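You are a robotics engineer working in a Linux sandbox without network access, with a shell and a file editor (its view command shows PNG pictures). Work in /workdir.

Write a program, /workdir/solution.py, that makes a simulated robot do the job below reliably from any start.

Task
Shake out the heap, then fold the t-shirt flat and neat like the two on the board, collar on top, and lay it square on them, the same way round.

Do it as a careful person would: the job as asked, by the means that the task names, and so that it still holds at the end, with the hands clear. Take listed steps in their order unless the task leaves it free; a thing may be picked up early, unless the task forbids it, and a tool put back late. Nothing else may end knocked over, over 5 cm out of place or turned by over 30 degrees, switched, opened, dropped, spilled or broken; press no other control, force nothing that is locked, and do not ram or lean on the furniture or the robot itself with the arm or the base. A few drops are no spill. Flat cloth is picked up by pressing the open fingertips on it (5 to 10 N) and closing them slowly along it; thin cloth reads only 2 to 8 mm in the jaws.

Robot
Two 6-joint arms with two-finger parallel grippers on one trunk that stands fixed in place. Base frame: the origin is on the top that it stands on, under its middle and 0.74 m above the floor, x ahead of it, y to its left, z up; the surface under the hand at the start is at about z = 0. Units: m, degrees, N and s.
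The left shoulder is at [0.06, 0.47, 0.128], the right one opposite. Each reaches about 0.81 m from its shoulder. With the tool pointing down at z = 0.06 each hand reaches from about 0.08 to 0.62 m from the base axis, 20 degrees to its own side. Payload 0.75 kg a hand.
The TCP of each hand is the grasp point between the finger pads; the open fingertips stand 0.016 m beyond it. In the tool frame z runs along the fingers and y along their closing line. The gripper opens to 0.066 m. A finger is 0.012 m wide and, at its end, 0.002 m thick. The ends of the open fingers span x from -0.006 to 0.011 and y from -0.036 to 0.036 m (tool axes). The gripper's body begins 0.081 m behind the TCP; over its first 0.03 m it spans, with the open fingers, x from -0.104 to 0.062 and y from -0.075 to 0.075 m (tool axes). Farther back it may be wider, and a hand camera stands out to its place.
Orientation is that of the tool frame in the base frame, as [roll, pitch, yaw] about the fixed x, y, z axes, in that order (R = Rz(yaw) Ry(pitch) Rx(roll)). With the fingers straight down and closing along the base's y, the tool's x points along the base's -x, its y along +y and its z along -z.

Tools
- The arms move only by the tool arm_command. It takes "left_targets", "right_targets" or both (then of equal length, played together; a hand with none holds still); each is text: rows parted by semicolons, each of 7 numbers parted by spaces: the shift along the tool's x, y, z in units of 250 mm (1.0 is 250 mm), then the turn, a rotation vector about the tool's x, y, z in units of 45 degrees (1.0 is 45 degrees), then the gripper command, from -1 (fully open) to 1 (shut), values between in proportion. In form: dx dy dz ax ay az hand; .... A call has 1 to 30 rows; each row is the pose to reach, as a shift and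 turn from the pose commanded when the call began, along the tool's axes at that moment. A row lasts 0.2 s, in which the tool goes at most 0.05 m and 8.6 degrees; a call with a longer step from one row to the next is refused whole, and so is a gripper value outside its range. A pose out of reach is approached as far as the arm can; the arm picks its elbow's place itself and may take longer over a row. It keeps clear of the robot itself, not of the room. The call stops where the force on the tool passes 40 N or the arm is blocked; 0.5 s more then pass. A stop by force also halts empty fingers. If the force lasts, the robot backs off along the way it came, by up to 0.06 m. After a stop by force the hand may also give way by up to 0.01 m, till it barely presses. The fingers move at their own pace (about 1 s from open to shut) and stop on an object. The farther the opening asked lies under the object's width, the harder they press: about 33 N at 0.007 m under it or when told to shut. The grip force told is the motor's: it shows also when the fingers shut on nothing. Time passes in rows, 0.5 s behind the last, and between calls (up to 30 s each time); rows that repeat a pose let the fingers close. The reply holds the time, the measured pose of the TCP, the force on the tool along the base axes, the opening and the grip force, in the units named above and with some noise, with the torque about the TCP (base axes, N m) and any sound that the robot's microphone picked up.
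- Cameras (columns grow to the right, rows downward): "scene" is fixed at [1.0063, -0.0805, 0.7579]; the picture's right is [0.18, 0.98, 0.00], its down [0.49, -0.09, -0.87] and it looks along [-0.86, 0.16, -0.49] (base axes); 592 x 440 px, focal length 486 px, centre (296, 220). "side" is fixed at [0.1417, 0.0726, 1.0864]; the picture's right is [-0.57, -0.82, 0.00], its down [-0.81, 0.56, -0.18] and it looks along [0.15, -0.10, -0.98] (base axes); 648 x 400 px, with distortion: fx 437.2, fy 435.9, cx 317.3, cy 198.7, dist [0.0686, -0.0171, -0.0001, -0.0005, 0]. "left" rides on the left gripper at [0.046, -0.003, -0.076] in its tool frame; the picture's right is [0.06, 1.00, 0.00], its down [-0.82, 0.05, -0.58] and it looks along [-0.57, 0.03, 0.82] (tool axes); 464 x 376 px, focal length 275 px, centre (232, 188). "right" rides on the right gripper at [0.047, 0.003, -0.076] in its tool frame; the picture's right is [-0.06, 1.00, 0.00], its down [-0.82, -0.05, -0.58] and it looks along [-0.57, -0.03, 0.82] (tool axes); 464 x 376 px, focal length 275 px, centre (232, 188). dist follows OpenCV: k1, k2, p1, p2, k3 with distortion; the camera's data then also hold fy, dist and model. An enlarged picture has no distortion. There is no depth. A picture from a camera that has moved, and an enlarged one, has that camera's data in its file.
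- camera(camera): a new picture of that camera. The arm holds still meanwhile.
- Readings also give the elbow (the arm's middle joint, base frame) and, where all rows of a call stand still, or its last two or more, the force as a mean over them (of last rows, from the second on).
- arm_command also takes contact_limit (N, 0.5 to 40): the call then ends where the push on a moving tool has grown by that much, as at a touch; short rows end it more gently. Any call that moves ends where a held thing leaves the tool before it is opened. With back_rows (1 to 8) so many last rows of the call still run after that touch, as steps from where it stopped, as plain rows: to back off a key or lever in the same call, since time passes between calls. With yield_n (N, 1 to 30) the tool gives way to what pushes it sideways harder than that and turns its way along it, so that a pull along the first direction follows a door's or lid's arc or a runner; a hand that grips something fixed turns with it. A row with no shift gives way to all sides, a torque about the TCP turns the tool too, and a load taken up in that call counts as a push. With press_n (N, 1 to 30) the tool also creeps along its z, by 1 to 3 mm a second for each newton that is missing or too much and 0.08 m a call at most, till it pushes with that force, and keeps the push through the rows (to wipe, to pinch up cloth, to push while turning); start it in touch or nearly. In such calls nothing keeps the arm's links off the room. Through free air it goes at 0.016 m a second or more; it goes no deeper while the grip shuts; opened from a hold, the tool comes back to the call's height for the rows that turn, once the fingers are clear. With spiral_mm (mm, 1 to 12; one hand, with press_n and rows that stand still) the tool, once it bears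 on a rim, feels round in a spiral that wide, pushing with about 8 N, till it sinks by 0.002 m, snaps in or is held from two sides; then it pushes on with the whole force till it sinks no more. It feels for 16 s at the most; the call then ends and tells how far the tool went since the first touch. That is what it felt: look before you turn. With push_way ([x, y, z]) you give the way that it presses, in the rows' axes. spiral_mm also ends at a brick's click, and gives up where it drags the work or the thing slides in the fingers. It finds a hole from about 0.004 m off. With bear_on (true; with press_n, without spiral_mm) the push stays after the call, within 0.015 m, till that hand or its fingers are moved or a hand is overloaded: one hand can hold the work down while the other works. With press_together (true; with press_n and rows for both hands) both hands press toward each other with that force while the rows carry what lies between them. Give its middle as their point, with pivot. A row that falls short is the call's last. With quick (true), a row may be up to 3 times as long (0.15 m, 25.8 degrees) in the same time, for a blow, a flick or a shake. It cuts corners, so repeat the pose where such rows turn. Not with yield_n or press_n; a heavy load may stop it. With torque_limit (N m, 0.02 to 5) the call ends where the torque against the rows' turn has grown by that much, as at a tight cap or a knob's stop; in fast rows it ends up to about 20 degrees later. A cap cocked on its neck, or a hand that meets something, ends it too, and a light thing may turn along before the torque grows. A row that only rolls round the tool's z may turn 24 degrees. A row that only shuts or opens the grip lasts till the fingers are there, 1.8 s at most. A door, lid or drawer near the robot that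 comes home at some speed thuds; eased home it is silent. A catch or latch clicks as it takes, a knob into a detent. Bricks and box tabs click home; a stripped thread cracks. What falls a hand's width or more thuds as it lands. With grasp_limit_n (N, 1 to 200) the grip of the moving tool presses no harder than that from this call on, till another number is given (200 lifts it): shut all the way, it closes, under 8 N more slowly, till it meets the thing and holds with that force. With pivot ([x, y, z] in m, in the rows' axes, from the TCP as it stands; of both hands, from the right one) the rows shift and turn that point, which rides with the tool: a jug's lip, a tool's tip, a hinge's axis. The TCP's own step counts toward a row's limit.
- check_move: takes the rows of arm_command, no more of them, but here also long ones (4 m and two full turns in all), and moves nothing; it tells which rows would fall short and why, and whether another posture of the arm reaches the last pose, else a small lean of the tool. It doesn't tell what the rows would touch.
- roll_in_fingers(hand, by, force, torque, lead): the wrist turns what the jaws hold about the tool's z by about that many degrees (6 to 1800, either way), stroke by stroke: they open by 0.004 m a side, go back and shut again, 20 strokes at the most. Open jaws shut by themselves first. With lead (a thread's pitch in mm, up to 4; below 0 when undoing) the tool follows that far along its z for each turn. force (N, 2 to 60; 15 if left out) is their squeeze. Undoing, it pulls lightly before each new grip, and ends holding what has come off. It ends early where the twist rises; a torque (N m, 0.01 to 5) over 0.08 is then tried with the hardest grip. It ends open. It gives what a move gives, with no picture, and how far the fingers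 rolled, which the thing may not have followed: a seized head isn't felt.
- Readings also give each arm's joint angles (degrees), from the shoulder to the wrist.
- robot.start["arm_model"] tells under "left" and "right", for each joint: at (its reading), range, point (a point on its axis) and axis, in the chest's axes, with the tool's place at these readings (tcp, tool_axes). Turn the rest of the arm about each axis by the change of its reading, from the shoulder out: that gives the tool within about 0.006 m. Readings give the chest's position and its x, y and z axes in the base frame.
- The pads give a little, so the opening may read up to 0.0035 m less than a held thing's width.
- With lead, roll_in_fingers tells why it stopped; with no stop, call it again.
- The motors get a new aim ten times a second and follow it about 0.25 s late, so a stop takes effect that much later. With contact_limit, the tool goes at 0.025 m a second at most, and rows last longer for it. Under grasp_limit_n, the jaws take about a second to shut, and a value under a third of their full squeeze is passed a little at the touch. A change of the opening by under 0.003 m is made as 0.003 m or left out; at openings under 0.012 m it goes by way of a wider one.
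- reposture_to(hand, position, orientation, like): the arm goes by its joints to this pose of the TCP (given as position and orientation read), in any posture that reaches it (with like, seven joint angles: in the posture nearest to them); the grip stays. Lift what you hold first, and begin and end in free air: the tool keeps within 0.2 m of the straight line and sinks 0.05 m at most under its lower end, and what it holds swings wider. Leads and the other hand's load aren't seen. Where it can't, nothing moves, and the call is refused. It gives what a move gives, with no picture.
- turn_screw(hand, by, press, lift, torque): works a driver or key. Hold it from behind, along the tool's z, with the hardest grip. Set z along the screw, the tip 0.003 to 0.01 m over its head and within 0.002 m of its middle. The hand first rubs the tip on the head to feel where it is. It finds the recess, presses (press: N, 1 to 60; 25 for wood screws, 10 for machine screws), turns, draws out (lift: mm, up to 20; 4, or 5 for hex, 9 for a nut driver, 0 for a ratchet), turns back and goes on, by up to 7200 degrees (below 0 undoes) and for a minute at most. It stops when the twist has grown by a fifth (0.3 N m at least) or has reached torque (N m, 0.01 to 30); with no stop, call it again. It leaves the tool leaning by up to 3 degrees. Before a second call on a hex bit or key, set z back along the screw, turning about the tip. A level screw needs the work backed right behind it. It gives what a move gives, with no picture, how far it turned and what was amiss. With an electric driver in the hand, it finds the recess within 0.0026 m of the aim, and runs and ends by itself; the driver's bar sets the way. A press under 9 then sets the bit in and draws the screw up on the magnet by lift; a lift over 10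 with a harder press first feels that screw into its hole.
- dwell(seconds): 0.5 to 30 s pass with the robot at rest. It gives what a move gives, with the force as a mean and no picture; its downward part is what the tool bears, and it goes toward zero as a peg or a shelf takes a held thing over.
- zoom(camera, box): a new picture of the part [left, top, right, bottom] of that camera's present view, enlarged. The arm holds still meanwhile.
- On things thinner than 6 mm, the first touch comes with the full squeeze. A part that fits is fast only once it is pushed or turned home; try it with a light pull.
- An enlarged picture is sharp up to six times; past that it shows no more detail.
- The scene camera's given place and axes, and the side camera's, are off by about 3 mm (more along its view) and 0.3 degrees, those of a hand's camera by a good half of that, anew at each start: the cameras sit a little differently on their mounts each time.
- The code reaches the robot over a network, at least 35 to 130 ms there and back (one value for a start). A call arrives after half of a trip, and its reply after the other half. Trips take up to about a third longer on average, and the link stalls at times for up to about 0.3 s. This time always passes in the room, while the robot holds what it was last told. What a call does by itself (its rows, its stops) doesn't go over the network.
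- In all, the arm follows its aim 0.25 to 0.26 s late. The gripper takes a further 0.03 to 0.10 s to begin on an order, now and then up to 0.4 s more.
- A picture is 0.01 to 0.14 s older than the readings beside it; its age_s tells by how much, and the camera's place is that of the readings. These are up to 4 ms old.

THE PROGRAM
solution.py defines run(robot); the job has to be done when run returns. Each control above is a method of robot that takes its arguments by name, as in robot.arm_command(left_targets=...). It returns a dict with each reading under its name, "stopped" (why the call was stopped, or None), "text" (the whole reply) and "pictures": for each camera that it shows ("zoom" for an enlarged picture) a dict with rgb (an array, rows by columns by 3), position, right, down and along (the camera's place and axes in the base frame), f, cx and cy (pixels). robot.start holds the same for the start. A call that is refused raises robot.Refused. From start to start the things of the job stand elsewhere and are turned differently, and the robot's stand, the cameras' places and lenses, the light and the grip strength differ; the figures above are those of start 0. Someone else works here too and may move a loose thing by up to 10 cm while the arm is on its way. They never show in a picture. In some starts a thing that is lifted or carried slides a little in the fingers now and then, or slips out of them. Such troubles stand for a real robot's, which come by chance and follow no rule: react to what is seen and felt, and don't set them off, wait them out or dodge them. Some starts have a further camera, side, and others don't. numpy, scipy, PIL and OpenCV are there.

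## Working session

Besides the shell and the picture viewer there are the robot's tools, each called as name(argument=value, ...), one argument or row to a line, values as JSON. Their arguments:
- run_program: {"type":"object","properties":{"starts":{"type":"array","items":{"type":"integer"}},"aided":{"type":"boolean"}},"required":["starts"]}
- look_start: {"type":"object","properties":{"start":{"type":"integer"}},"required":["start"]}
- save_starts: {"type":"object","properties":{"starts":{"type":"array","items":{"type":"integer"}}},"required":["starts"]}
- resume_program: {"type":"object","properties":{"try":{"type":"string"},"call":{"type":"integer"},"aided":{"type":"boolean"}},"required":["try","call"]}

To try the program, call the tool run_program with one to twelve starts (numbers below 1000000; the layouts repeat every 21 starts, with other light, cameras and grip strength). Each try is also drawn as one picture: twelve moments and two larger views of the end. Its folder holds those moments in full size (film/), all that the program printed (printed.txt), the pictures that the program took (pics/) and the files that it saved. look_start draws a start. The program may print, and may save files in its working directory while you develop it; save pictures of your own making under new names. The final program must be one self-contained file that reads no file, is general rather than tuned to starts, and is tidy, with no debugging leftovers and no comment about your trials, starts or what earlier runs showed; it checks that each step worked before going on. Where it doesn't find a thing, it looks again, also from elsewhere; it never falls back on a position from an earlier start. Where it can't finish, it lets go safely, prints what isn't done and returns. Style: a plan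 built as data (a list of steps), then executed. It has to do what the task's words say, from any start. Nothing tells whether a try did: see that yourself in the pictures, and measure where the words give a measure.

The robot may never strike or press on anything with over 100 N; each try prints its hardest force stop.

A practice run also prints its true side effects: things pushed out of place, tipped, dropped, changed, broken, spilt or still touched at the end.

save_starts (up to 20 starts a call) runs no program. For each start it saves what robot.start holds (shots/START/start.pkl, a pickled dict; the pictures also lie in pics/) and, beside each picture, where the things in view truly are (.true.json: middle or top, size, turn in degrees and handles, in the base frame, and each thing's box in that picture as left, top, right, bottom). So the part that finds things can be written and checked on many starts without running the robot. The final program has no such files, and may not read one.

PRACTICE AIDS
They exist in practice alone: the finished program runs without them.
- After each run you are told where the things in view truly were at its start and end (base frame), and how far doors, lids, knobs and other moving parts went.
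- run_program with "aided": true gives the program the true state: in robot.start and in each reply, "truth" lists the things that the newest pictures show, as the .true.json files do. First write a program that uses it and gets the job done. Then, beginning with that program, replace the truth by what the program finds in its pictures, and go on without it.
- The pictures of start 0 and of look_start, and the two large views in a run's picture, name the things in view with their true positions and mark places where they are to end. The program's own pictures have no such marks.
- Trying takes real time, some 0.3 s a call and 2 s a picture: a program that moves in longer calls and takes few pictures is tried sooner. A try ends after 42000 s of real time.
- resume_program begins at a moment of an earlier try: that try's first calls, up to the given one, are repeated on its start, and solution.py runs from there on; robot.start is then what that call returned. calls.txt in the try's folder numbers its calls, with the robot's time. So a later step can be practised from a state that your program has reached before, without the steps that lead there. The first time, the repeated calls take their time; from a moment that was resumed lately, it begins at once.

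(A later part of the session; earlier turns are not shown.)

```bash
cd /workdir; cat src/d_shape.py src/e_hands.py
```

```text
def inside(polygon, points):
    """How deep the points lie in a polygon and its mirror image."""
    contour = polygon.astype(np.float32)
    return np.array([cv2.pointPolygonTest(contour, (abs(float(s)), float(t)), True) for s, t in points])


SAMPLES = lattice(0.31, 0.29, 0.0125)
IN_BODY = inside(np.vstack([BODY, (-0.1, 0.2), (-0.1, HEM)]), SAMPLES)
IN_SLEEVE = inside(SLEEVE, SAMPLES) > 0
SLEEVE_SWING = (distance(np.column_stack([abs(SAMPLES[:, 0]), SAMPLES[:, 1]]), (0.15, 0.125)) < 0.135) & (abs(SAMPLES[:, 0]) > 0.135)
WEIGHTS = np.select([IN_BODY > 0, IN_SLEEVE, SLEEVE_SWING, IN_BODY > -0.06], [1, 0.6, 0, -1])


class Tip:
    """A corner of the cloth's outline: its place, the way into the cloth, and how far it stands out."""

    def __init__(self, place, inward, boldness=1.0):
        self.place, self.inward, self.boldness = place, unit(inward), boldness
        self.grip = place + INSET * self.inward


def tips(view):
    """The corners of the outline, the boldest first."""
    edge = outline(depth_in(depth_in(view.cloth) > 0.004) > -0.004)[::2]
    cloth = GRID[::2, ::2][view.cloth[::2, ::2]]
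    apart = distance(edge[:, None], cloth)
    boldness = sum(0.5 - (apart < radius).sum(1) * (2 * CELL) ** 2 / (np.pi * radius ** 2) for radius in (0.04, 0.08))
    found = []
    for i in np.argsort(-boldness):
        if boldness[i] > 0.12 and all(distance(edge[i], tip.place) > 0.07 for tip in found):
            found.append(Tip(edge[i], cloth[apart[i] < 0.05].mean(0) - edge[i], boldness[i]))
    return found


class Shirt(Frame):
    """The shirt's pattern laid over a view, and how well it fits. It is sought near a frame, if one is given.
    The part that would lie in the unseen region is known to be gathered or folded in."""

    def __init__(self, view, near, unseen):
        evidence = cv2.GaussianBlur((view.cloth * 1.0 - view.bare) * ~unseen, (0, 0), 2)
        used = WEIGHTS != 0

        def rate(place):
            return lookup(evidence, place(SAMPLES[used])) @ WEIGHTS[used] / (WEIGHTS[used] > 0).sum()

        def fitted(frame):
            frame, _ = best_frame(rate, frame.origin, frame.angle + np.arange(-15, 16, 3), 0.048, 0.012)
            return best_frame(rate, frame.origin, frame.angle + np.arange(-3, 3.1, 1), 0.009, 0.003)

        def merit(fit):
            frame, rating = fit
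            return rating + (np.clip(3 * frame.local(self.mark)[1], -0.15, 0.15) if self.face_up else 0)

        self.face_up = area(view.marks) > 0.0005
        self.mark = GRID[view.marks].mean(0) if self.face_up else None
        first = fitted(near or best_frame(rate, view.middle, range(0, 360, 10), 0.06, 0.02)[0])
        turned = fitted(Frame(first[0].origin, first[0].angle + 180))
        frame, _ = first if merit(first) + 0.15 * (near is not None) >= merit(turned) else turned
        super().__init__(frame.origin, frame.angle)
        places = self.place(SAMPLES)
        cloth, bare = lookup(view.cloth, places), lookup(view.bare, places)
        counted = ~lookup(unseen, places)
        body = (IN_BODY > 0) & counted
        self.shown = body.sum() / (IN_BODY > 0).sum() + 0.2 * (near is not None)
        self.lacking = (bare & body).sum() / body.sum()
        self.covered = (cloth & body).sum() / body.sum()
        self.stray = (cloth & lookup(view.table, places) & counted & (IN_BODY < -0.015) & ~SLEEVE_SWING).sum() / body.sum()
        self.depth = depth_in(view.cloth)

    def is_open(self):
        return self.shown > 0.58 and self.lacking < 0.12 and self.covered > 0.72 and self.stray < 0.03

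    def grip(self, side, pattern, within):
        """The place to pinch on one side for a grip of the pattern, if the cloth's edge lies within that distance of it."""
        wanted = pattern * (side, 1)
        rim = self.local(GRID[abs(self.depth - INSET + 0.004) < 0.002])
        outward = 0 if pattern is SHOULDER_GRIP else 0.7 * rim @ unit(wanted * (1, 0.75))
        best = rim[np.argmin(distance(rim, wanted) - outward)]
        if distance(best, wanted) > within:
            raise Trouble('the edge of the shirt is not there')
        return self.place(best)


def borders(view, frame, axis, lines):
    """Where the cloth begins and ends along one axis of the frame, on lines at those places on the other axis."""
    along = np.arange(-0.3, 0.3, 0.001)
    covered = lookup(view.cloth, frame.origin + along[:, None, None] * frame.axes[axis] + np.outer(lines, frame.axes[1 - axis]))
    return along[covered.argmax(0)], along[::-1][covered[::-1].argmax(0)]
RUN_UP = 0.27  # it takes that far to lay the doubled shirt down
PARK = {'left': pose((0.31, 0.52, 0.28), opening=JAWS), 'right': pose((0.27, -0.48, 0.28), opening=JAWS)}


def stop(places, speed=0.25, turn=0, point=(0, 0)):
    """A place for each hand on a route. The jaws turn by turn, and the fingers point that many degrees aside."""
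    return dict(places=places, speed=speed, turn=turn, point=np.asarray(point))


def line_turn(before, after):
    """How far the line between the hands turns."""
    return wrap(bearing(np.subtract(after['left'][:2], after['right'][:2])) - bearing(np.subtract(before['left'][:2], before['right'][:2])))


def abreast(frame, width, t, z):
    """Places for the two hands side by side in a frame, each at its own t and z if two are given."""
    return dict(zip(HANDS, raised(frame.place(np.column_stack([(-width / 2, width / 2), np.broadcast_to(t, 2)])), z)))


def lengthwise(frame, s, ts, z):
    """Places for the two hands one behind the other in a frame, each at its own t."""
    return {hand: raised(frame.place((s, t)), z) for hand, t in zip(HANDS, ts)}


def standing(hand, place, ways, leans, opening):
    """Poses at a place for jaws that close along each of the ways, with the fingers pointing that many degrees to its left."""
    closing = raised(heading(ways), 0)
    fingers = Rotation.from_rotvec(closing * np.asarray(leans)[:, None], degrees=True).apply((0, 0, -1))
    return poses_from(hand, place, np.stack([np.cross(closing, fingers), closing, fingers], -1), opening)


class Hands:
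    """Pinches, carries and lets go of cloth, in poses that keep clear of the robot and the room."""

    def __init__(self, arms, eyes):
        self.arms, self.eyes = arms, eyes

    def holding(self):
        return [hand for hand in HANDS if self.arms.holds(hand)]

    def check(self, hands):
        if not all(self.arms.holds(hand) for hand in hands):
            raise Trouble('the cloth slipped out')

    def cheapest(self, options):
        """Of each hand's poses with their costs, the cheapest with room to spare, and the cost."""
        short = {}
        for hand, (poses, costs) in options.items():
            gap = clearance(hand, poses, self.arms.room)
            costs = costs + 60 * np.maximum(0.025 - gap, 0) + 1000 * (gap < 0)
            best = np.argsort(costs)[:24]
            short[hand] = poses[best], costs[best]
        picks = np.array(list(itertools.product(*(range(len(costs)) for _, costs in short.values()))))
        poses = {hand: short[hand][0][picks[:, i]] for i, hand in enumerate(short)}
        total = sum(short[hand][1][picks[:, i]] for i, hand in enumerate(short))
        if len(short) == 2:
            gap = gap_between(poses)
            total = total + 60 * np.maximum(0.04 - gap, 0) + 1000 * (gap < 0.012)
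        if total.min() >= 1000:
            raise Trouble('there is no room for the hands')
        return {hand: poses[hand][total.argmin()] for hand in poses}, total.min()

    def pinches(self, targets, ends=None, turn=0, leeway=90, surface=0.0, kept=(), flips=(0, 180)):
        """Poses that pinch at each hand's (place, way of closing) and can go on, turning, to its end; and their cost."""
        options = {hand: (self.arms.aim[hand][None], np.zeros(1)) for hand in kept}
        for hand, (place, way) in targets.items():
            twist, lean, flip = np.array(list(itertools.product(range(-leeway, leeway + 1, 15), range(-45, 46, 9), flips))).T
            poses = standing(hand, raised(place[:2], surface + 0.004), bearing(way) + twist + flip, lean, PINCH)
            later = poses[:, ROLL] - turn + (wrap(azimuth(hand, ends[hand]) - azimuth(hand, place)) if ends else 0)
            options[hand] = poses, abs(twist) / 35 + abs(lean) / 25 + (poses[:, ROLL] / 130) ** 2 + (later / 130) ** 4
        poses, cost = self.cheapest(options)
        return {hand: poses[hand] for hand in targets}, cost

    def pinch(self, poses, view):
        """Press the open fingertips on the cloth and shut them, once it is sure that the cloth still lies as in the view."""
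        high, low = ({hand: changed(p, z=p[Z] + height) for hand, p in poses.items()} for height in (0.15, 0.035))
        self.arms.move(*self.release(poses), leg(high, 0.7, swing=True), leg(low, 0.4))
        if view and not self.holding() and self.eyes.has_moved(view, poses.values()):
            raise Miss('the shirt was moved')
        down = {hand: changed(p, xy=2 * p[:2] - self.arms.measured(hand)[:2], z=p[Z] + 0.006) for hand, p in poses.items()}
        shut = {hand: changed(p, opening=0) for hand, p in down.items()}
        with contextlib.suppress(Trouble):
            self.arms.move(leg(down, 0.1), leg(down, rows=4), leg(shut), press_n=7)
        if set(poses) - set(self.holding()):
            raise Miss('a pinch caught no cloth')

    def route(self, stops, start=None):
        """Legs through the stops, and their cost. The jaws of two hands turn with the line between them."""
        last, legs, total = dict(start or self.arms.aim), [], 0
        twisted = dict.fromkeys(HANDS, 0)
        tilt, share, twist = np.array(list(itertools.product(range(-48, 121, 3), (0, 0.5, 1), (0, -20, 20, -45, 45, -80, 80, -120, 120)))).T
        for places, speed, turn, point in (s.values() for s in stops):
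            options, rolls = {}, {}
            for hand, place in places.items():
                lean, forward = Frame((0, 0), azimuth(hand, place)).local(point)
                rolls[hand] = last[hand][ROLL] - twisted[hand] + wrap(azimuth(hand, place) - azimuth(hand, last[hand])) - turn
                poses = changed(np.tile(pose(place), (len(tilt), 1)), tilt=tilt, lean=lean * share, roll=rolls[hand] + twist)
                costs = abs(twist) / 30 + abs(tilt - last[hand][TILT]) / 90 + abs(lean) * (1 - share) / 35
                options[hand] = poses, costs + abs(tilt - forward - max(200 * place[Z] - 40, 0)) / 35
            poses, cost = self.cheapest(options)
            twisted.update({hand: poses[hand][ROLL] - rolls[hand] for hand in poses})
            legs.append(leg(poses, speed))
            last.update(poses)
            total += cost
        return legs, total

    def carry(self, stops, exact=False):
        """Carry the cloth through the stops. To end exactly, halt short of the last and make up for how far the arms are off."""
        legs, _ = self.route(stops)
        if exact:
            before, last = [self.arms.aim, *(stretch['poses'] for stretch in legs)][-2:]
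            legs[-1] = dict(legs[-1], poses={hand: p + (before[hand] - p) * 0.03 / distance(before[hand][:3], p[:3]) for hand, p in last.items()})
            self.arms.move(*legs)
            taut = unit(self.arms.aim['left'][:3] - self.arms.aim['right'][:3]) * (len(last) == 2)
            for hand, p in last.items():
                off = self.arms.aim[hand][:3] - self.arms.measured(hand)[:3]
                p[:3] += off - (off @ taut) * taut
            legs = [leg(last, 0.1)]
        self.arms.move(*legs)
        self.check(stops[0]['places'])

    def hoist(self, places):
        """Lift the cloth, let it hang from the places, and shake it."""
        now = {hand: self.arms.aim[hand][:3] for hand in places}
        turn = line_turn(now, places) if len(places) == 2 else 0
        clear = {hand: raised(p[:2], max(p[Z], 0.16)) for hand, p in now.items()}
        half = {hand: (clear[hand] + places[hand]) / 2 for hand in places}
        for hand, place in half.items():
            place[:2] += heading(azimuth(hand, place)) * max(0.23 - distance(place[:2], SHOULDER[hand][:2]), 0)
        legs, _ = self.route([stop(clear, 0.35), stop(half, 0.5, turn / 2), stop(places, 0.5, turn / 2)])
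        up = legs[-1]['poses']
        down = {hand: changed(p, z=p[Z] - 0.12) for hand, p in up.items()}
        self.arms.move(*legs, *[leg(down, 0.7), leg(up, 0.7)] * 2)
        self.check(places)

    def release(self, hands):
        """Legs that open the jaws and rise out of the cloth."""
        here = {hand: changed(self.arms.aim[hand], opening=max(self.arms.aim[hand][OPENING], PINCH)) for hand in hands}
        legs = [leg(here)] if any(self.arms.aim[hand][OPENING] == 0 for hand in hands) else []
        if any(p[Z] < 0.15 for p in here.values()):
            back = {hand: p - pose(0.035 * tool_axes(hand, p[None])[0, :, 2] - (0, 0, 0.005)) for hand, p in here.items()}
            legs += [leg(back, 0.2), leg({hand: changed(p, z=max(p[Z], 0.17)) for hand, p in back.items()}, 0.6)]
        return legs

    def park(self, hands=HANDS):
        """Let go and get out of the cameras' way."""
        if any(distance(self.arms.aim[hand][:3], PARK[hand][:3]) > 0.01 for hand in hands):
            self.arms.move(*self.release(hands), leg({hand: PARK[hand] for hand in hands}, 0.7, swing=True))


class Sites:
    """Finds the places on the table that leave the most room for each piece of work."""

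    def __init__(self, eyes):
        self.room, self.sweep = eyes.room, eyes.sweep
        self.off_robot = 4 * np.min([distance(GRID, 0) - MAST[0][2], *(distance(GRID, foot[:2]) - 0.08 for foot in SHOULDER.values())], 0)
        self.access = {hand: self.access_map(hand) for hand in HANDS}
        self.reach = {hand: 0.75 - distance(GRID, SHOULDER[hand][:2]) for hand in HANDS}
        self.middle = GRID.reshape(-1, 2)[np.min([self.room, *self.access.values()], 0).argmax()]

    def access_map(self, hand):
        """How deep each place lies in the part of the table where the hand can pinch."""
        places = raised(GRID[3::6, 3::6].reshape(-1, 2), 0.005)
        good = np.zeros(len(places), bool)
        for tilt, roll in ((0, 0), (0, 90), (20, 0), (40, 0)):
            good |= clearance(hand, np.hstack([places, np.tile((tilt, 0, roll, 0), (len(places), 1))]), []) > 0
        return np.minimum(2 * depth_in(np.kron(good.reshape(CELLS // 6, -1), np.ones((6, 6))) > 0), self.room - 0.015)

    def roomiest(self, needs, angles, reach):
        """The frame that best meets needs of (map, local places, least depth), and the margin that is left."""
        def rate(place):
            margins = [lookup(field, place(points)).min(1) - least for field, points, least in needs]
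            return -0.01 * np.log(np.exp(np.divide(margins, -0.01).clip(-50, 50)).sum(0))

        frame, _ = best_frame(rate, self.middle, angles, reach, 0.025)
        return best_frame(rate, frame.origin, frame.angle + np.arange(-6, 7, 3), 0.02, 0.005)

    @functools.cache
    def lane(self, hand, length):
        """Where one hand can trail that length of cloth along the table. It ends at the origin, and t runs to the tail."""
        tail = lattice(0.06, 0.09, 0.045) + (0, length - 0.02)
        return self.roomiest([(self.room, np.vstack([tail, lattice(0.05, 0.1, 0.05) + (0, 0.18)]), 0), (self.room, (0, 0), 0.03),
                              (self.access[hand], (0, 0), 0), (self.reach[hand], (0, length), 0.02),
                              (self.access[other(hand)], tail, 0)], range(-70, 1, 10) if hand == 'left' else range(40, 111, 10), 0.4)[0]

    @functools.cache
    def landing(self, width):
        """Where both hands can draw the shirt out. They end on either side of the origin, and t runs to the tail."""
        corner = (0.24 if width < 0.33 else 0.15, 0.28)
        needs = [(self.off_robot, lattice(width / 2, 0.1, 0.02) + (0, 0.1), 0), (self.sweep, lattice(0.16, 0.15, 0.05) + (0, 0.2), -0.025),
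                 (self.sweep, np.add(corner, [(0, 0), (0, 0.12)]), 0.01), (self.room, (-0.11, 0.28), -0.01),
                 (self.access['right'], corner, 0), (self.access['left'], corner, 0)]
        for hand, s in zip(HANDS, (-width / 2, width / 2)):
            needs += [(self.access[hand], (s, 0), 0), (self.room, (s, 0), 0), (self.reach[hand], (s, 0.36), 0.02),
                      (-3 * self.reach[hand], lattice(0.01, 0.15, 0.05) + (s, 0.2), -3 * 0.58)]
        return self.roomiest(needs, range(5, 46, 10), 0.25)[0]

    def berth(self):
        """Where the shirt can lie flat, its hem toward the left arm, so that both its sides can be pinched."""
        body = lattice(0.16, 0.21, 0.04)
        needs = [(self.off_robot, body, 0), (self.sweep, np.vstack([body, (0.25, 0.12)]), -0.015), (2 * self.room, lattice(0.14, 0.2, 0.04), 0.03)]
        for hand, s, end in zip(HANDS, (-0.14, 0.14), (HEM_GRIP, SHOULDER_GRIP)):
            needs += [(self.access[hand], [(s, COLLAR - LENGTH), end], 0.02)]
        return self.roomiest(needs, range(-75, -34, 10), 0.15)[0]

    def pocket(self):
        """Where the doubled shirt can be laid, clear of the bay. The origin is the middle of its fold."""
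        off_bay = depth_in(~painted(corners(BAY, BOARD)))
        piece = np.vstack([lattice(SIDE, 0.1, 0.04) + (0, 0.1), (0.26, 0.15)])
        needs = [(off_bay, piece, 0.015), (self.off_robot, piece, 0), (self.sweep, np.vstack([piece, lattice(0.12, 0.01, 0.04) + (0, RUN_UP)]), -0.01),
                 (self.room, [(-0.04, 0), (-0.04, LENGTH)], 0), (self.reach['left'], (-0.145, RUN_UP), 0.08),
                 (-self.reach['left'], (-0.145, 0), -0.52), (self.access['right'], (0.145, 0), 0)]
        needs += [(self.access[hand], (SIDE_FOLD, t), 0.02) for hand, t in zip(HANDS, FOLD_GRIPS)]
        return self.roomiest(needs, range(-90, -19, 10), 0.25)[0]
```

```bash
cd /workdir; cat src/g_job.py; cat dev/shim.py; cat dev/build.py
```

```text
HEAP_TOP, HEAP_AREA = 0.09, 0.05
BACK = (-0.05, 0.125), (0, 0.06)
HELD, REHELD, RETRIES = SIDE_FOLD, 0.08, 0
TURN_HEIGHT, GATHER, END_Z = 0.093, 0.025, 0.022  # the hands turn back at that height over the pile, and end there
STRETCH, LEAN_BACK, HANG = 0.006, 18, 0.26
FAR_END, CUFF_COST, SIDE_DROP = 0.14, 2, 0.01


def cheapest_of(plan, choices, complaint='there is no way to take hold of the shirt'):
    """Of the choices that can be planned, the plan that costs least. A plan begins with its cost."""
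    plans = []
    for choice in choices:
        with contextlib.suppress(Trouble):
            plans.append(plan(*choice))
    require(plans, complaint)
    return min(plans, key=lambda plan: plan[0])


class Job:
    """The steps of the job. Each checks its result and raises Trouble if it falls short."""

    def __init__(self, robot):
        self.arms = Arms(robot)
        self.eyes = Eyes(robot, self.arms)
        self.hands = Hands(self.arms, self.eyes)
        self.board = Board(self.arms, self.eyes, self.hands)
        self.tried = []

    def look(self, height=0.005):
        self.hands.park()
        self.view = self.eyes.look(height)
        return self.view

    def survey(self):
        self.hands.park()
        self.eyes.survey()
        self.sites = Sites(self.eyes)
        self.berth, self.pocket = self.sites.berth(), self.sites.pocket()

    def pick_up(self):
        """Take a heap by its top. Take a shirt that lies lower, or a heap that was missed, by a corner."""
        def plan(hand, tip, surface):
            poses, cost = self.hands.pinches({hand: (tip.grip, tip.inward)}, surface=surface)
            tries = sum(distance(place, tip.grip) < 0.04 for place in self.tried)
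            return cost / 10 - tip.boldness + tries + distance(tip.grip, SHOULDER[hand][:2]), poses, tip

        if len(self.tried) % 3 == 0 and area(self.look(HEAP_TOP / 2).cloth) < HEAP_AREA:
            top = GRID.reshape(-1, 2)[depth_in(self.view.cloth).argmax()]
            choices = itertools.product(HANDS, [Tip(top, (0, 0))], [HEAP_TOP])
        else:
            choices = itertools.product(HANDS, tips(self.look()), [0])
        _, poses, tip = cheapest_of(plan, choices)
        self.tried.append(tip.grip)
        self.hands.pinch(poses, self.view)

    def trail(self, length):
        """Shake the shirt in one hand and trail it along the table. It hangs about that long."""
        self.hands.park([other(self.holder)])
        self.tail = lane = self.sites.lane(self.holder, length)
        self.hands.hoist({self.holder: raised(lane.place((0, length - 0.1)), length + 0.13)})
        self.hands.carry([stop({self.holder: raised(lane.place((0, length)), length + 0.03)}, 0.4),
                          stop({self.holder: raised(lane.origin, 0.07)}, 0.3)])
        self.view = self.eyes.look()

    def shake_out(self):
        """Pick the shirt up, unless it still hangs from a hand, and shake it; then shake it by the corner that hung lowest."""
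        if not any(self.arms.aim[hand][Z] > 0.12 for hand in self.hands.holding()):
            self.pick_up()
        self.holder = self.hands.holding()[0]
        self.trail(0.33 if len(self.tried) == 1 else 0.46)
        self.regrip(self.holder)
        self.trail(0.48)

    def regrip(self, keeper):
        """Take the corner that trails farthest, at best while the keeper holds on."""
        def plan(kept, tip):
            free, held, far = other(kept), self.arms.aim[kept][:2], self.tail.local(tip.place)[1]
            require(far > 0.08 and distance(tip.grip, held) > 0.15 and lookup(self.eyes.room, tip.grip) > 0, 'no corner trails')
            turn = wrap(125 - bearing(tip.grip - held) + 180 * (free == 'right'))
            poses, cost = self.hands.pinches({free: (tip.grip, tip.inward)}, turn=turn, kept=[kept])
            return cost / 20 - tip.boldness - 2 * far + 0.3 * (kept != keeper), free, poses

        _, self.holder, poses = cheapest_of(plan, itertools.product(self.hands.holding(), tips(self.view)))
        self.hands.pinch(poses, self.view)

    def lay(self, landing, width, drop, rises=(0, 0), tail=1):
        """Hang the shirt from both hands, that far apart and each higher by its rise, shake it, and draw it onto the table.
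        It hangs that far down, must not touch too soon, and trails from the landing along t or, with a tail of -1, against it."""
        def aloft(height):
            shifts = itertools.product(np.arange(-0.1, 0.11, 0.02), np.arange(0, 0.3, 0.01), (0, -12, -24))
            for aside, short, turn in sorted(shifts, key=lambda shift: np.abs(shift) @ (1.5, 1, 0.002)):
                frame = Frame(landing.place((aside, tail * (0.42 - short))), landing.angle + turn)
                there = abreast(frame, width, 0, np.add(height, rises))
                reached = all(distance(p, SHOULDER[hand]) < 0.76 and distance(p[:2], SHOULDER[hand][:2]) > 0.23 for hand, p in there.items())
                ahead = frame.local((0, 0))[1] < -0.035
                if reached and ahead and lookup(self.eyes.sweep, frame.place(lattice(0.15, 0.01, 0.05))).min() > -0.025:
                    return there, 0.42 - short
            raise Trouble('there is no room to hang the shirt')

        self.hands.hoist(aloft(max(drop + 0.04, 0.47))[0])
        start, travel = aloft(drop + 0.02)
        above = abreast(landing, width, 0, np.add(max(drop - 1.05 * travel, 0.06), rises))
        ends = abreast(landing, width, np.multiply(rises, -0.5 * tail), 0.03 + np.add(rises, 0.025) * (tail < 0))
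        self.hands.carry([stop(start, 0.3, line_turn(self.arms.aim, start)), stop(above, 0.25, line_turn(start, above)), stop(ends, 0.2)])
        self.tail, self.unseen = landing, landing.local(GRID)[..., 1] * tail < 0.02

    def spread(self):
        """Change grips, corner by corner, till the shirt lies open."""
        for kept in ('left', 'left', 'right', 'left', 'right'):
            self.regrip(kept)
            width = min(round(distance(self.arms.aim['left'][:3], self.arms.aim['right'][:3]), 2), 0.52)
            self.lay(self.sites.landing(width), width, 0.37 if width > 0.42 else 0.49)
            self.view = self.eyes.look()
            self.shirt = Shirt(self.view, None, self.unseen)
            if self.shirt.is_open():
                return
        raise Trouble('the shirt does not open')

    def hold(self, places, way, ends, leeway=90, kept=()):
        """The cost and the pinches of taking the shirt at each hand's place, closing that way, to bring them to their ends."""
        require(all(lookup(self.eyes.room, place) > 0.005 for place in places.values()), 'those places are not on the free table')
        turn = line_turn({hand: self.arms.aim[hand] for hand in kept} | places, ends)
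        require(abs(turn) < 125, 'the arms would cross')
        poses, cost = self.hands.pinches({hand: (place, way) for hand, place in places.items()}, ends, turn, leeway, kept=kept)
        return cost, poses

    def by_side(self, side, upper, kept=()):
        """Plan to take one side by the hem and an upper grip, and to lay the shirt out so that the other ends flat by the mast."""
        grips = zip(HANDS, (HEM_GRIP, upper), (0.08, 0.025 if upper is CUFF_GRIP else 0.05))
        places = {hand: self.shirt.grip(side, pattern, within) for hand, pattern, within in grips if hand not in kept}
        s, t = np.transpose([HEM_GRIP, upper])
        landing = Frame(self.berth.place((-FAR_END, t.mean())), self.berth.angle + 90)
        cost, poses = self.hold(places, self.shirt.axes[0], abreast(landing, np.ptp(t), 0, 0), kept=kept)
        cost += 15 * (self.shirt.face_up == (side > 0)) + CUFF_COST * (upper is CUFF_GRIP)
        return cost, poses, self.berth, (landing, np.ptp(t), s[0] + SIDE + SIDE_DROP, s - s[0], -1)

    def by_hem(self, side):
        """Plan to lay the shirt out from its hem, with the corner on that side in the left hand."""
        width = 2 * HEM_GRIP[0]
        landing = self.sites.landing(width)
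        places = {hand: self.shirt.grip(corner, HEM_GRIP, 0.08) for hand, corner in zip(HANDS, (side, -side))}
        cost, poses = self.hold(places, self.shirt.axes[1], abreast(landing, width, 0, 0))
        return cost + 30 + 3 * (self.shirt.face_up == (side < 0)), poses, Frame(landing.place((0, 0.17)), landing.angle), (landing, width, 0.43)

    def by_held_cuff(self):
        """Plan to lay the shirt out from the side whose cuff the right hand still holds."""
        left, right = (self.shirt.local(self.arms.aim[hand][:2]) for hand in HANDS)
        side = np.sign(right[0])
        require(len(self.hands.holding()) == 2 and distance(right, CUFF_GRIP * (side, 1)) < 0.14, 'no cuff is held')
        return self.by_side(side, CUFF_GRIP, HANDS if distance(left, HEM_GRIP * (side, 1)) < 0.15 else ['right'])

    def by_middle(self):
        """The line of the cross fold and the pinches at its ends, if the shirt lies flat and face up."""
        def plan(*insets):
            places = {hand: shirt.place((s, t)) for hand, s in zip(HANDS, (far + insets[0], near - insets[1]))}
            cost, poses = self.hold(places, shirt.axes[1], abreast(self.pocket, 2 * SIDE, 0, 0), 0)
            return cost + 40 * sum(insets), Frame(shirt.place((0, t)), shirt.angle), poses

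        shirt = self.shirt
        require(shirt.face_up, 'the shirt lies face down')
        hem, top = borders(self.view, shirt, 1, (-0.07, 0.07))
        t = (hem + top).mean() / 2 + COLLAR - LENGTH
        far, near = np.median(borders(self.view, shirt, 0, t - np.arange(0.02, 0.08, 0.01)), 1).clip(-SIDE, SIDE)
        require(min(top - hem) > 0.41 and near - far > 0.305 and shirt.lacking < 0.06, 'the shirt does not lie flat')
        return cheapest_of(plan, itertools.product((0.022, 0.036, 0.05), repeat=2))[1:]

    def lay_afresh(self, plan):
        _, poses, expected, how = plan
        if poses:
            self.hands.pinch(poses, self.view)
        self.lay(*how)
        self.shirt = expected

    def ready(self):
        """Lay the shirt out afresh till it lies face up and can be taken by its middle."""
        choices = [(Job.by_side, *choice) for choice in itertools.product((-1, 1), (SHOULDER_GRIP, CUFF_GRIP))]
        choices += [(Job.by_hem, -1), (Job.by_hem, 1)]
        plan = None
        with contextlib.suppress(Trouble):
            plan = self.by_held_cuff()
        for _ in range(6):
            if plan:
                self.lay_afresh(plan)
            self.shirt = Shirt(self.look(), self.shirt, self.unseen)
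            require(self.shirt.is_open(), 'the shirt does not lie open')
            with contextlib.suppress(Trouble):
                return self.by_middle()
            plan = cheapest_of(lambda way, *choice: way(self, *choice), choices)
        raise Trouble('the shirt does not come to lie face up')

    def fold_across(self):
        """Hang the shirt from its middle and draw it down with the hem half underneath."""
        def across(frame, t, z):
            return abreast(Frame(frame.place((grips.mean(), 0)), frame.angle), np.ptp(grips) + STRETCH, t, z)

        fold, poses = self.ready()
        self.hands.pinch(poses, self.view)
        grips, back = fold.local([poses[hand][:2] for hand in HANDS])[:, 0], LEAN_BACK * self.pocket.axes[1]
        self.hands.carry([stop(across(fold, 0, HANG), 0.2), stop(across(self.pocket, RUN_UP, HANG), 0.2, wrap(self.pocket.angle - fold.angle))])
        self.hands.carry([stop(across(self.pocket, RUN_UP, 0.235), 0.15), stop(across(self.pocket, 0.05, 0.05), 0.15, point=back),
                          stop(across(self.pocket, 0, 0.025), 0.1, point=back)], exact=True)
        self.piece = self.pocket
        self.measure_piece()

    def measure_piece(self):
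        """Find the doubled shirt: the frame at the middle of its fold, and its length."""
        view, piece = self.look(0.008), self.piece
        shirt = Shirt(view, Frame(piece.place((0, LENGTH - COLLAR)), piece.angle), piece.local(GRID)[..., 1] < 0.02)
        lines = np.arange(-0.06, 0.121, 0.01)
        slope, fold = np.polyfit(lines, borders(view, shirt, 1, lines)[0], 1)
        self.length = borders(view, shirt, 1, (-0.06, 0.06))[1].mean() - fold
        self.piece = Frame(shirt.place((0, fold)), shirt.angle + np.degrees(slope) / 2)
        require(shirt.face_up and shirt.lacking < 0.12 and shirt.stray < 0.04, 'the shirt is not doubled flat')
        require(abs(self.length - FOLDED[1]) < 0.02 and abs(slope) < 0.12, 'the shirt is not doubled square')

    def fetch(self):
        """Bring the board to where both hands reach it."""
        self.board.find()
        self.board.home = self.board.home or self.eyes.pile
        edge = outline(self.view.cloth)[::10]
        self.board.bring(BAY, 0.018, 8, edge[distance(edge, BAY.origin) < 0.22])

    def lay_on_pile(self, piece, held, surface, view):
        """Hang the doubled shirt from a line that far to the right of its middle, and lay it to and fro on the pile."""
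        def over(s, z):
            return lengthwise(pile, s, FOLD_GRIPS - self.length / 2 + (-STRETCH / 4, STRETCH / 4), PILE_TOP + z)

        def plan(*signs):
            targets = {hand: (place, sign * piece.axes[0]) for (hand, place), sign in zip(grips.items(), signs)}
            poses, cost = self.hands.pinches(targets, leeway=45, surface=surface, flips=[0])
            return cost + self.hands.route(lift + forth + back, poses)[1], poses

        pile, grips = self.eyes.pile, lengthwise(piece, held, FOLD_GRIPS, 0)
        lift = [stop(lengthwise(piece, 0.07, FOLD_GRIPS, 0.2), 0.25), stop(lengthwise(piece, 0.05, FOLD_GRIPS, 0.46), 0.25),
                stop(over(0.08, 0.42), 0.2, wrap(pile.angle - piece.angle))]
        forth = [stop(over(0.08, held + 0.267), 0.15), stop(over(-SIDE_FOLD, held + TURN_HEIGHT), 0.15)]
        back = [stop(over(s, z), 0.15) for s, z in (*BACK, (held - GATHER, END_Z))]
        self.hands.pinch(cheapest_of(plan, itertools.product((1, -1), repeat=2))[1], view)
        self.hands.carry(lift)
        self.board.top = PILE_TOP + THICKNESS
        self.hands.carry(forth, exact=True)
        self.hands.carry(back, exact=True)

    def fold_sides(self):
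        """Fold both sides under as the shirt is laid on the pile. If it does not lie neatly, take it up and lay it again."""
        self.measure_piece()
        self.lay_on_pile(self.piece, HELD, 0, self.view)
        for _ in range(RETRIES):
            self.inspect()
            pile = self.eyes.pile
            self.lay_on_pile(Frame(pile.place((0, -self.length / 2)), pile.angle), REHELD, PILE_TOP + 0.006, None)
        self.inspect()

    def inspect(self):
        """See that the shirt lies on the pile with nothing sticking out."""
        glimpses = self.board.from_afar(self.eyes.pile, 0.1)
        require(glimpses, 'the pile is not seen')
        self.jutting = outside(glimpses, self.eyes.pile, self.board.top).max(1)

    def put_back(self):
        self.board.bring(self.board.home, 0.025, 15)


# The steps: what each does, how, and the step to go back to if it goes wrong.
PLAN = [('look the table over', Job.survey, 0),
        ('shake out the heap', Job.shake_out, 1),
        ('spread the shirt', Job.spread, 1),
        ('fold the shirt across', Job.fold_across, 1),
        ('fetch the board', Job.fetch, 4),
        ('fold the sides under on the pile', Job.fold_sides, 6),
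        ('put the board back', Job.put_back, 6)]
SETBACKS = 14


def run(robot):
    job, index, setbacks = Job(robot), 0, 0
    while index < len(PLAN) and setbacks <= SETBACKS:
        name, step, fallback = PLAN[index]
        try:
            step(job)
            index += 1
        except Trouble as trouble:
            print(f'Could not {name}: {trouble}.')
            setbacks += 1
            if not isinstance(trouble, Miss) or step is Job.spread:
                index = fallback
    with contextlib.suppress(Trouble):
        job.hands.park()
    print('Not done: ' + ', '.join(name for name, *_ in PLAN[index:]) + '.' if index < len(PLAN) else 'Done.')


# ---- development shim
import json, sys, time, traceback
_run, _LOG, _T0 = run, open('log.txt', 'w'), time.time()
def say(*a): print(*a, file=_LOG, flush=True)
def r3(v, n=3): return np.round(np.asarray(v, float), n).tolist()
class TimeUp(BaseException): pass
class Logged:
    def __init__(s, robot):
        s.r, s.start, s.Refused, s.n, s.cpu, s.t, s.last = robot, robot.start, robot.Refused, 0, time.process_time(), 0, robot.start
    def __getattr__(s, name):
        def call(**k):
            if time.time() - _T0 > CAP * 60 and not FINISHING[0]: raise TimeUp()
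            cpu = time.process_time() - s.cpu; s.n += 1
            try: r = getattr(s.r, name)(**k)
            except s.Refused as e: s.n -= 1; say('REFUSED', name, e); raise
            finally: s.cpu = time.process_time()
            s.t = r.get('time_s', s.t); s.last = r
            where = '/'.join(f.name for f in traceback.extract_stack()[:-1] if f.name not in ('run', 'call', 'send', 'move', '<module>', 'w', '<listcomp>', 'co2', 'p2'))
            where = where.split('/')[-3:]
            o = f"[{s.n} t={s.t:.1f} w={time.time()-_T0:.0f} cpu={cpu:.2f}] {name} {'/'.join(where)} " + ' '.join(f'{a}={v.count(";")+1 if a.endswith("targets") else v}' for a, v in k.items())
            for cam, p in (r.get('pictures') or {}).items() if name in ('camera', 'zoom') else ():
                cv2.imwrite(f'my{s.n:03d}_{cam}.png', p['rgb'][..., ::-1]); json.dump({a: np.asarray(v).tolist() for a, v in p.items() if a != 'rgb'}, open(f'my{s.n:03d}_{cam}.json', 'w'))
            if r.get('stopped'): o += f" STOP={r['stopped']}"
            for h in HANDS:
                if h + '_targets' in k:
                    o += f"\n     {h[0]} p={r[h+'_position']} o={r[h+'_orientation']} F={r[h+'_contact_force']} op={r[h+'_opening']} gf={r[h+'_grip_force']} q={[round(q) for q in r[h+'_joint angles']]}"
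            if name == 'arm_command':
                extra = [l for l in r['text'].splitlines() if not l.startswith(('left_', 'right_', 'time_s', 'chest')) and l.strip()]
                if extra: o += '\n     TEXT ' + ' | '.join(extra)[:400]
            say(o)
            for t in r.get('truth') or []:
                if t['name'].endswith('t-shirt') and 'own_corners' in t and (name != 'camera' or k['camera'] != 'side'):
                    say('     TRUTH', json.dumps({a: t.get(a) for a in ('own_corners', 'neck', 'top_z', 'lies_open')}))
            return r
        return call
FINISHING = [False]
def run(robot):
    G = globals()
    c = robot.start['pictures']['scene']['position'] if 'scene' in robot.start.get('pictures', {}) else (0, 0)
    V = VARIANTS.get((round(float(c[0]), 3), round(float(c[1]), 3)), {}); G.update(V); say('variant', V); print('variant', V)
    R = Logged(robot)
    for t in robot.start.get('truth') or []: say('START', t)
    def snap():
        if SNAP: R.camera(camera='scene')
    def after(cls, name, fn):
        old = getattr(cls, name)
        def w(self, *a, **k):
            o = old(self, *a, **k); fn(self, o, *a); return o
        setattr(cls, name, w)
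    def sent(self, o, rows, options):
        for h, p in rows.items(): say(f'     {h[0]} aim={r3(p[-1,:3])} {r3(p[-1,3:6],0)} got={r3(self.measured(h)[:3])} {r3(self.measured(h)[3:6],0)}')
    after(Arms, 'send', sent)
    after(Hands, 'hoist', lambda *a: snap())
    after(Hands, 'carry', lambda self, o, *a: snap() if sys._getframe(2).f_code.co_name not in ('lay', 'trail') else 0)
    after(Shirt, '__init__', lambda s, o, *a: say(f'  SHIRT n={R.n} o={r3(s.origin)} a={s.angle:.1f} up={s.face_up} shown={s.shown:.2f} lack={s.lacking:.2f} cov={s.covered:.2f} stray={s.stray:.2f} open={s.is_open()}'))
    after(Job, 'survey', lambda s, o: say('  SITES', *[f'{r3(f.origin)} {f.angle}' for f in (s.berth, s.pocket)]))
    co = G['cheapest_of']
    def co2(plan, choices, *m):
        why = []
        def p2(*c):
            tag = ','.join(str(getattr(a, '__name__', a)) for a in c if not isinstance(a, Tip))
            try: o = plan(*c); why.append((round(float(o[0]), 1), tag)); return o
            except Trouble as e: why.append((999, tag + ' ' + str(e)[-12:])); raise
        try: return co(p2, choices, *m)
        finally: say('  CHOICE', sys._getframe(1).f_code.co_name, sorted(why)[:6])
    G['cheapest_of'] = co2
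    def piled(s, o, p):
        if TRUE and 'truth' in R.last and not any('board' in t['name'] for t in R.last['truth']): sys._getframe(2).f_locals['self'].glimpse(p, 0.1, 0.2, 0.27)
        T = sorted((t for t in R.last.get('truth') or [] if 'own_corners' not in t and 'tub' not in t['name']), key=lambda t: -t['centre'][2])
        say(f'  PILE n={R.n} {r3(p.origin)} {p.angle:.1f}', *[f"| {t['name'][:1]} {r3((p.origin - t['centre'][:2]) * 1000, 0)} {wrap(p.angle - t['yaw'] - 90):.0f}" for t in T])
    after(Eyes, 'note_pile', piled)
    after(Board, 'handling', lambda s, o, k, fr: say(f'  STROKE ({-s.strokes.hitches[k].imag:.2f},{s.strokes.hitches[k].real:.2f}) {s.strokes.ways[k]:.0f}x{len(fr)-1} -> {r3(fr[-1].origin)} {fr[-1].angle:.1f}'))
    bo = G['borders']
    def bo2(v, f, axis, lines):
        o = bo(v, f, axis, lines); say(f'  BORDERS n={R.n} axis={axis} {r3(np.asarray(o)[:, ::max(len(lines) // 3, 1)])}'); return o
    G['borders'] = bo2
    after(Job, 'measure_piece', lambda s, o: say(f'  PIECE {r3(s.piece.origin)} {s.piece.angle:.1f} length={s.length:.3f}'))
    after(Job, 'inspect', lambda s, o: say(f'  JUT {r3(np.percentile(s.jutting, (5, 50, 90, 98)))}'))
    req = G['require']
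    def soft(c, m):
        if not c and sys._getframe(1).f_code.co_name in SOFT: say('  SOFT', m); print('soft:', m)
        else: req(c, m)
    G['require'] = soft
    def staged(name, fn):
        def w(job):
            say(f'== {name} t={R.t:.0f} n={R.n}')
            try: fn(job)
            except Trouble as e:
                say('  TROUBLE', e, '/'.join(f'{f.name}:{f.lineno}' for f in traceback.extract_tb(e.__traceback__)[1:])); print(f't={R.t:.0f} n={R.n}', end=' '); snap(); raise
        return w
    for i, (name, fn, *rest) in enumerate(PLAN):
        w = staged(name, fn); setattr(Job, fn.__name__, staged(name, getattr(Job, fn.__name__))); PLAN[i] = (name, getattr(Job, fn.__name__), *rest)
    try: _run(R)
    except TimeUp: print('TIME UP'); say('TIME UP')
    except Exception: say(traceback.format_exc()); print(traceback.format_exc()[-600:])
    FINISHING[0] = True
    for cam in robot.start['pictures']:
        if cam in ('side', 'scene'): R.camera(camera=cam)
    print(f't={R.t:.0f} calls={R.n} wall={(time.time()-_T0)/60:.0f} min')
"""python dev/build.py final | dev CAP=.. SOFT=.. [start:K=V,K=V ...]"""
import sys,os,pickle
src='\n\n\n'.join(open('/workdir/src/'+f).read().strip('\n') for f in sorted(os.listdir('/workdir/src')) if f.endswith('.py'))+'\n'
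if sys.argv[1]!='final':
    o=dict(CAP=150,SOFT=(),SNAP=True,TRUE=False); V={}
    for a in sys.argv[2:]:
        if a.split(':')[0].isdigit():
            n,v=a.split(':',1); c=pickle.load(open(f'/workdir/shots/{n}/start.pkl','rb'))['pictures']['scene']['position']
            V[round(float(c[0]),3),round(float(c[1]),3)]=eval(f'dict({v})')
        else: k,v=a.split('=',1); o[k]=eval(v)
    src+=open('/workdir/dev/shim.py').read()+''.join(f'{k} = {v!r}\n' for k,v in o.items())+f'VARIANTS = {V!r}\n'
open('/workdir/solution.py','w').write(src); compile(src,'solution.py','exec'); print(len(src.splitlines()),'lines')
```

```bash
cd /workdir; ls runs | tail -14 | tr '\n' ' '; cat dev/e9.py; cat tmp/bl2.py; python tmp/bl2.py 014 5 | head -30
```

```text
013_start5 013_start7 014_start0 014_start1 014_start12 014_start15 014_start16 014_start17 014_start18 014_start2 014_start4 014_start5 014_start7 014_start8 

def dry(self):
    class Sh(Frame):
        face_up = True; lacking = 0
        def grip(s, side, g, i): return s.place(g * (side, 1))
    G = globals(); A = self.arms; A.holds = lambda h: A.aim[h][6] == 0; self.eyes.has_moved = lambda *a: False
    G['borders'] = lambda v, f, axis, l: np.array([[-.168] * len(l), [.168] * len(l)] if axis == 0 else [[-.22] * len(l), [.215] * len(l)])
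    self.shirt = Sh(self.berth.origin, self.berth.angle); self.ready = self.by_middle; self.length = .24; self.measure_piece = lambda: 0; self.piece = self.pocket
    self.view = type('V', (), {'cloth': painted(self.pocket.place([(-.168, 0), (.168, 0), (.168, .08), (.212, .055), (.265, .155), (.05, .24), (-.265, .155)]))})
    self.hands.park()
def side(self):
    c, poses, _, how = self.by_side(1, [SHOULDER_GRIP, CUFF_GRIP][CUFF]); self.hands.pinch(poses, None); self.lay(*how); self.hands.park()
def zed(self):
    if ZED: Job.fold_sides(self)
    self.board.top = PILE_TOP
Job.dry, Job.zed = dry, zed
PLAN[:] = [PLAN[0], ('dry', dry, 1), ('fetch', Job.fetch, 2), ('Z', zed, 4), ('back', Job.put_back, 4)]
SETBACKS, RETRIES, ZED = 3, 1, 0
import sys,re
import numpy as np
for n in sys.argv[2:]:
    T=open(f'runs/{sys.argv[1]}_start{n}/log.txt').read(); L=T.splitlines(); print('--',n,L[0][8:]); o=''
    for i,l in enumerate(L):
        if 'STROKE' in l: o=' '.join(l.split()[1:3])
        if '== put_back' in l: print('  back')
        if 'stroke' in l and 'press_n' in l:
            F=eval(re.search(r'F=(\[.*?\])',L[i+1])[1]); z=eval(re.search(r'p=(\[.*?\])',L[i+1])[1])[2]-.016; o+=f" {'STOP' if 'STOP' in l else ''} z{z*1000:.0f} F{F[2]:.0f}"
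        if 'PILE' in l:
            e=[(k,np.array(eval(v)),int(a)) for k,v,a in re.findall(r'\| (\w) (\[.*?\]) (-?\d+)',l)]; f=[x for x in e if x[0]=='f']; b=[x for x in e if x[0]=='s']
            print('  ',o,'=>',' '.join(l.split()[2:5]),'err',(f[0][1].astype(int),f[0][2]) if f else '', 'slip',((b[0][1]-f[0][1]).astype(int),b[0][2]-f[0][2]) if f and b else ''); o=''
-- 5 {'DRAG_FORCE': 7}
    => [-0.311, 0.204] 48.6 err (array([ 3, -1]), -2) slip (array([0, 0]), 1)
   (-0.07,0.08) 315x12  z34 F8  z36 F10 => [-0.19, 0.183] 25.3 err (array([3, 0]), -2) slip (array([1, 0]), 0)
   (-0.07,0.00) 345x8  z35 F9  z37 F10 => [-0.096, 0.187] 16.6 err (array([2, 1]), -1) slip (array([1, 1]), 0)
   (-0.07,0.08) 345x8  z37 F8  z38 F10 => [-0.008, 0.192] 2.7 err (array([2, 2]), -1) slip (array([2, 1]), -1)
   (-0.07,0.08) 330x2  z38 F8  z38 F9 => [0.0, 0.183] -0.4 err (array([2, 1]), -1) slip (array([2, 1]), -1)
   (-0.07,0.00) 180x12  z38 F8  z36 F8 => [-0.153, 0.154] 20.1 err (array([ 4, -1]), -2) slip (array([0, 0]), 0)
   (-0.00,0.08) 135x7  z36 F8  z36 F10 => [-0.228, 0.176] 28.4 err (array([4, 1]), -3) slip (array([0, 1]), 0)
   (-0.07,0.08) 135x4  z35 F9  z35 F10 => [-0.258, 0.176] 34.3 err (array([4, 1]), -3) slip (array([-2,  1]), 0)
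   (-0.07,0.08) 120x6  z35 F8  z34 F9 => [-0.309, 0.186] 47.1 err (array([3, 0]), -2) slip (array([-3,  0]), 0)
```

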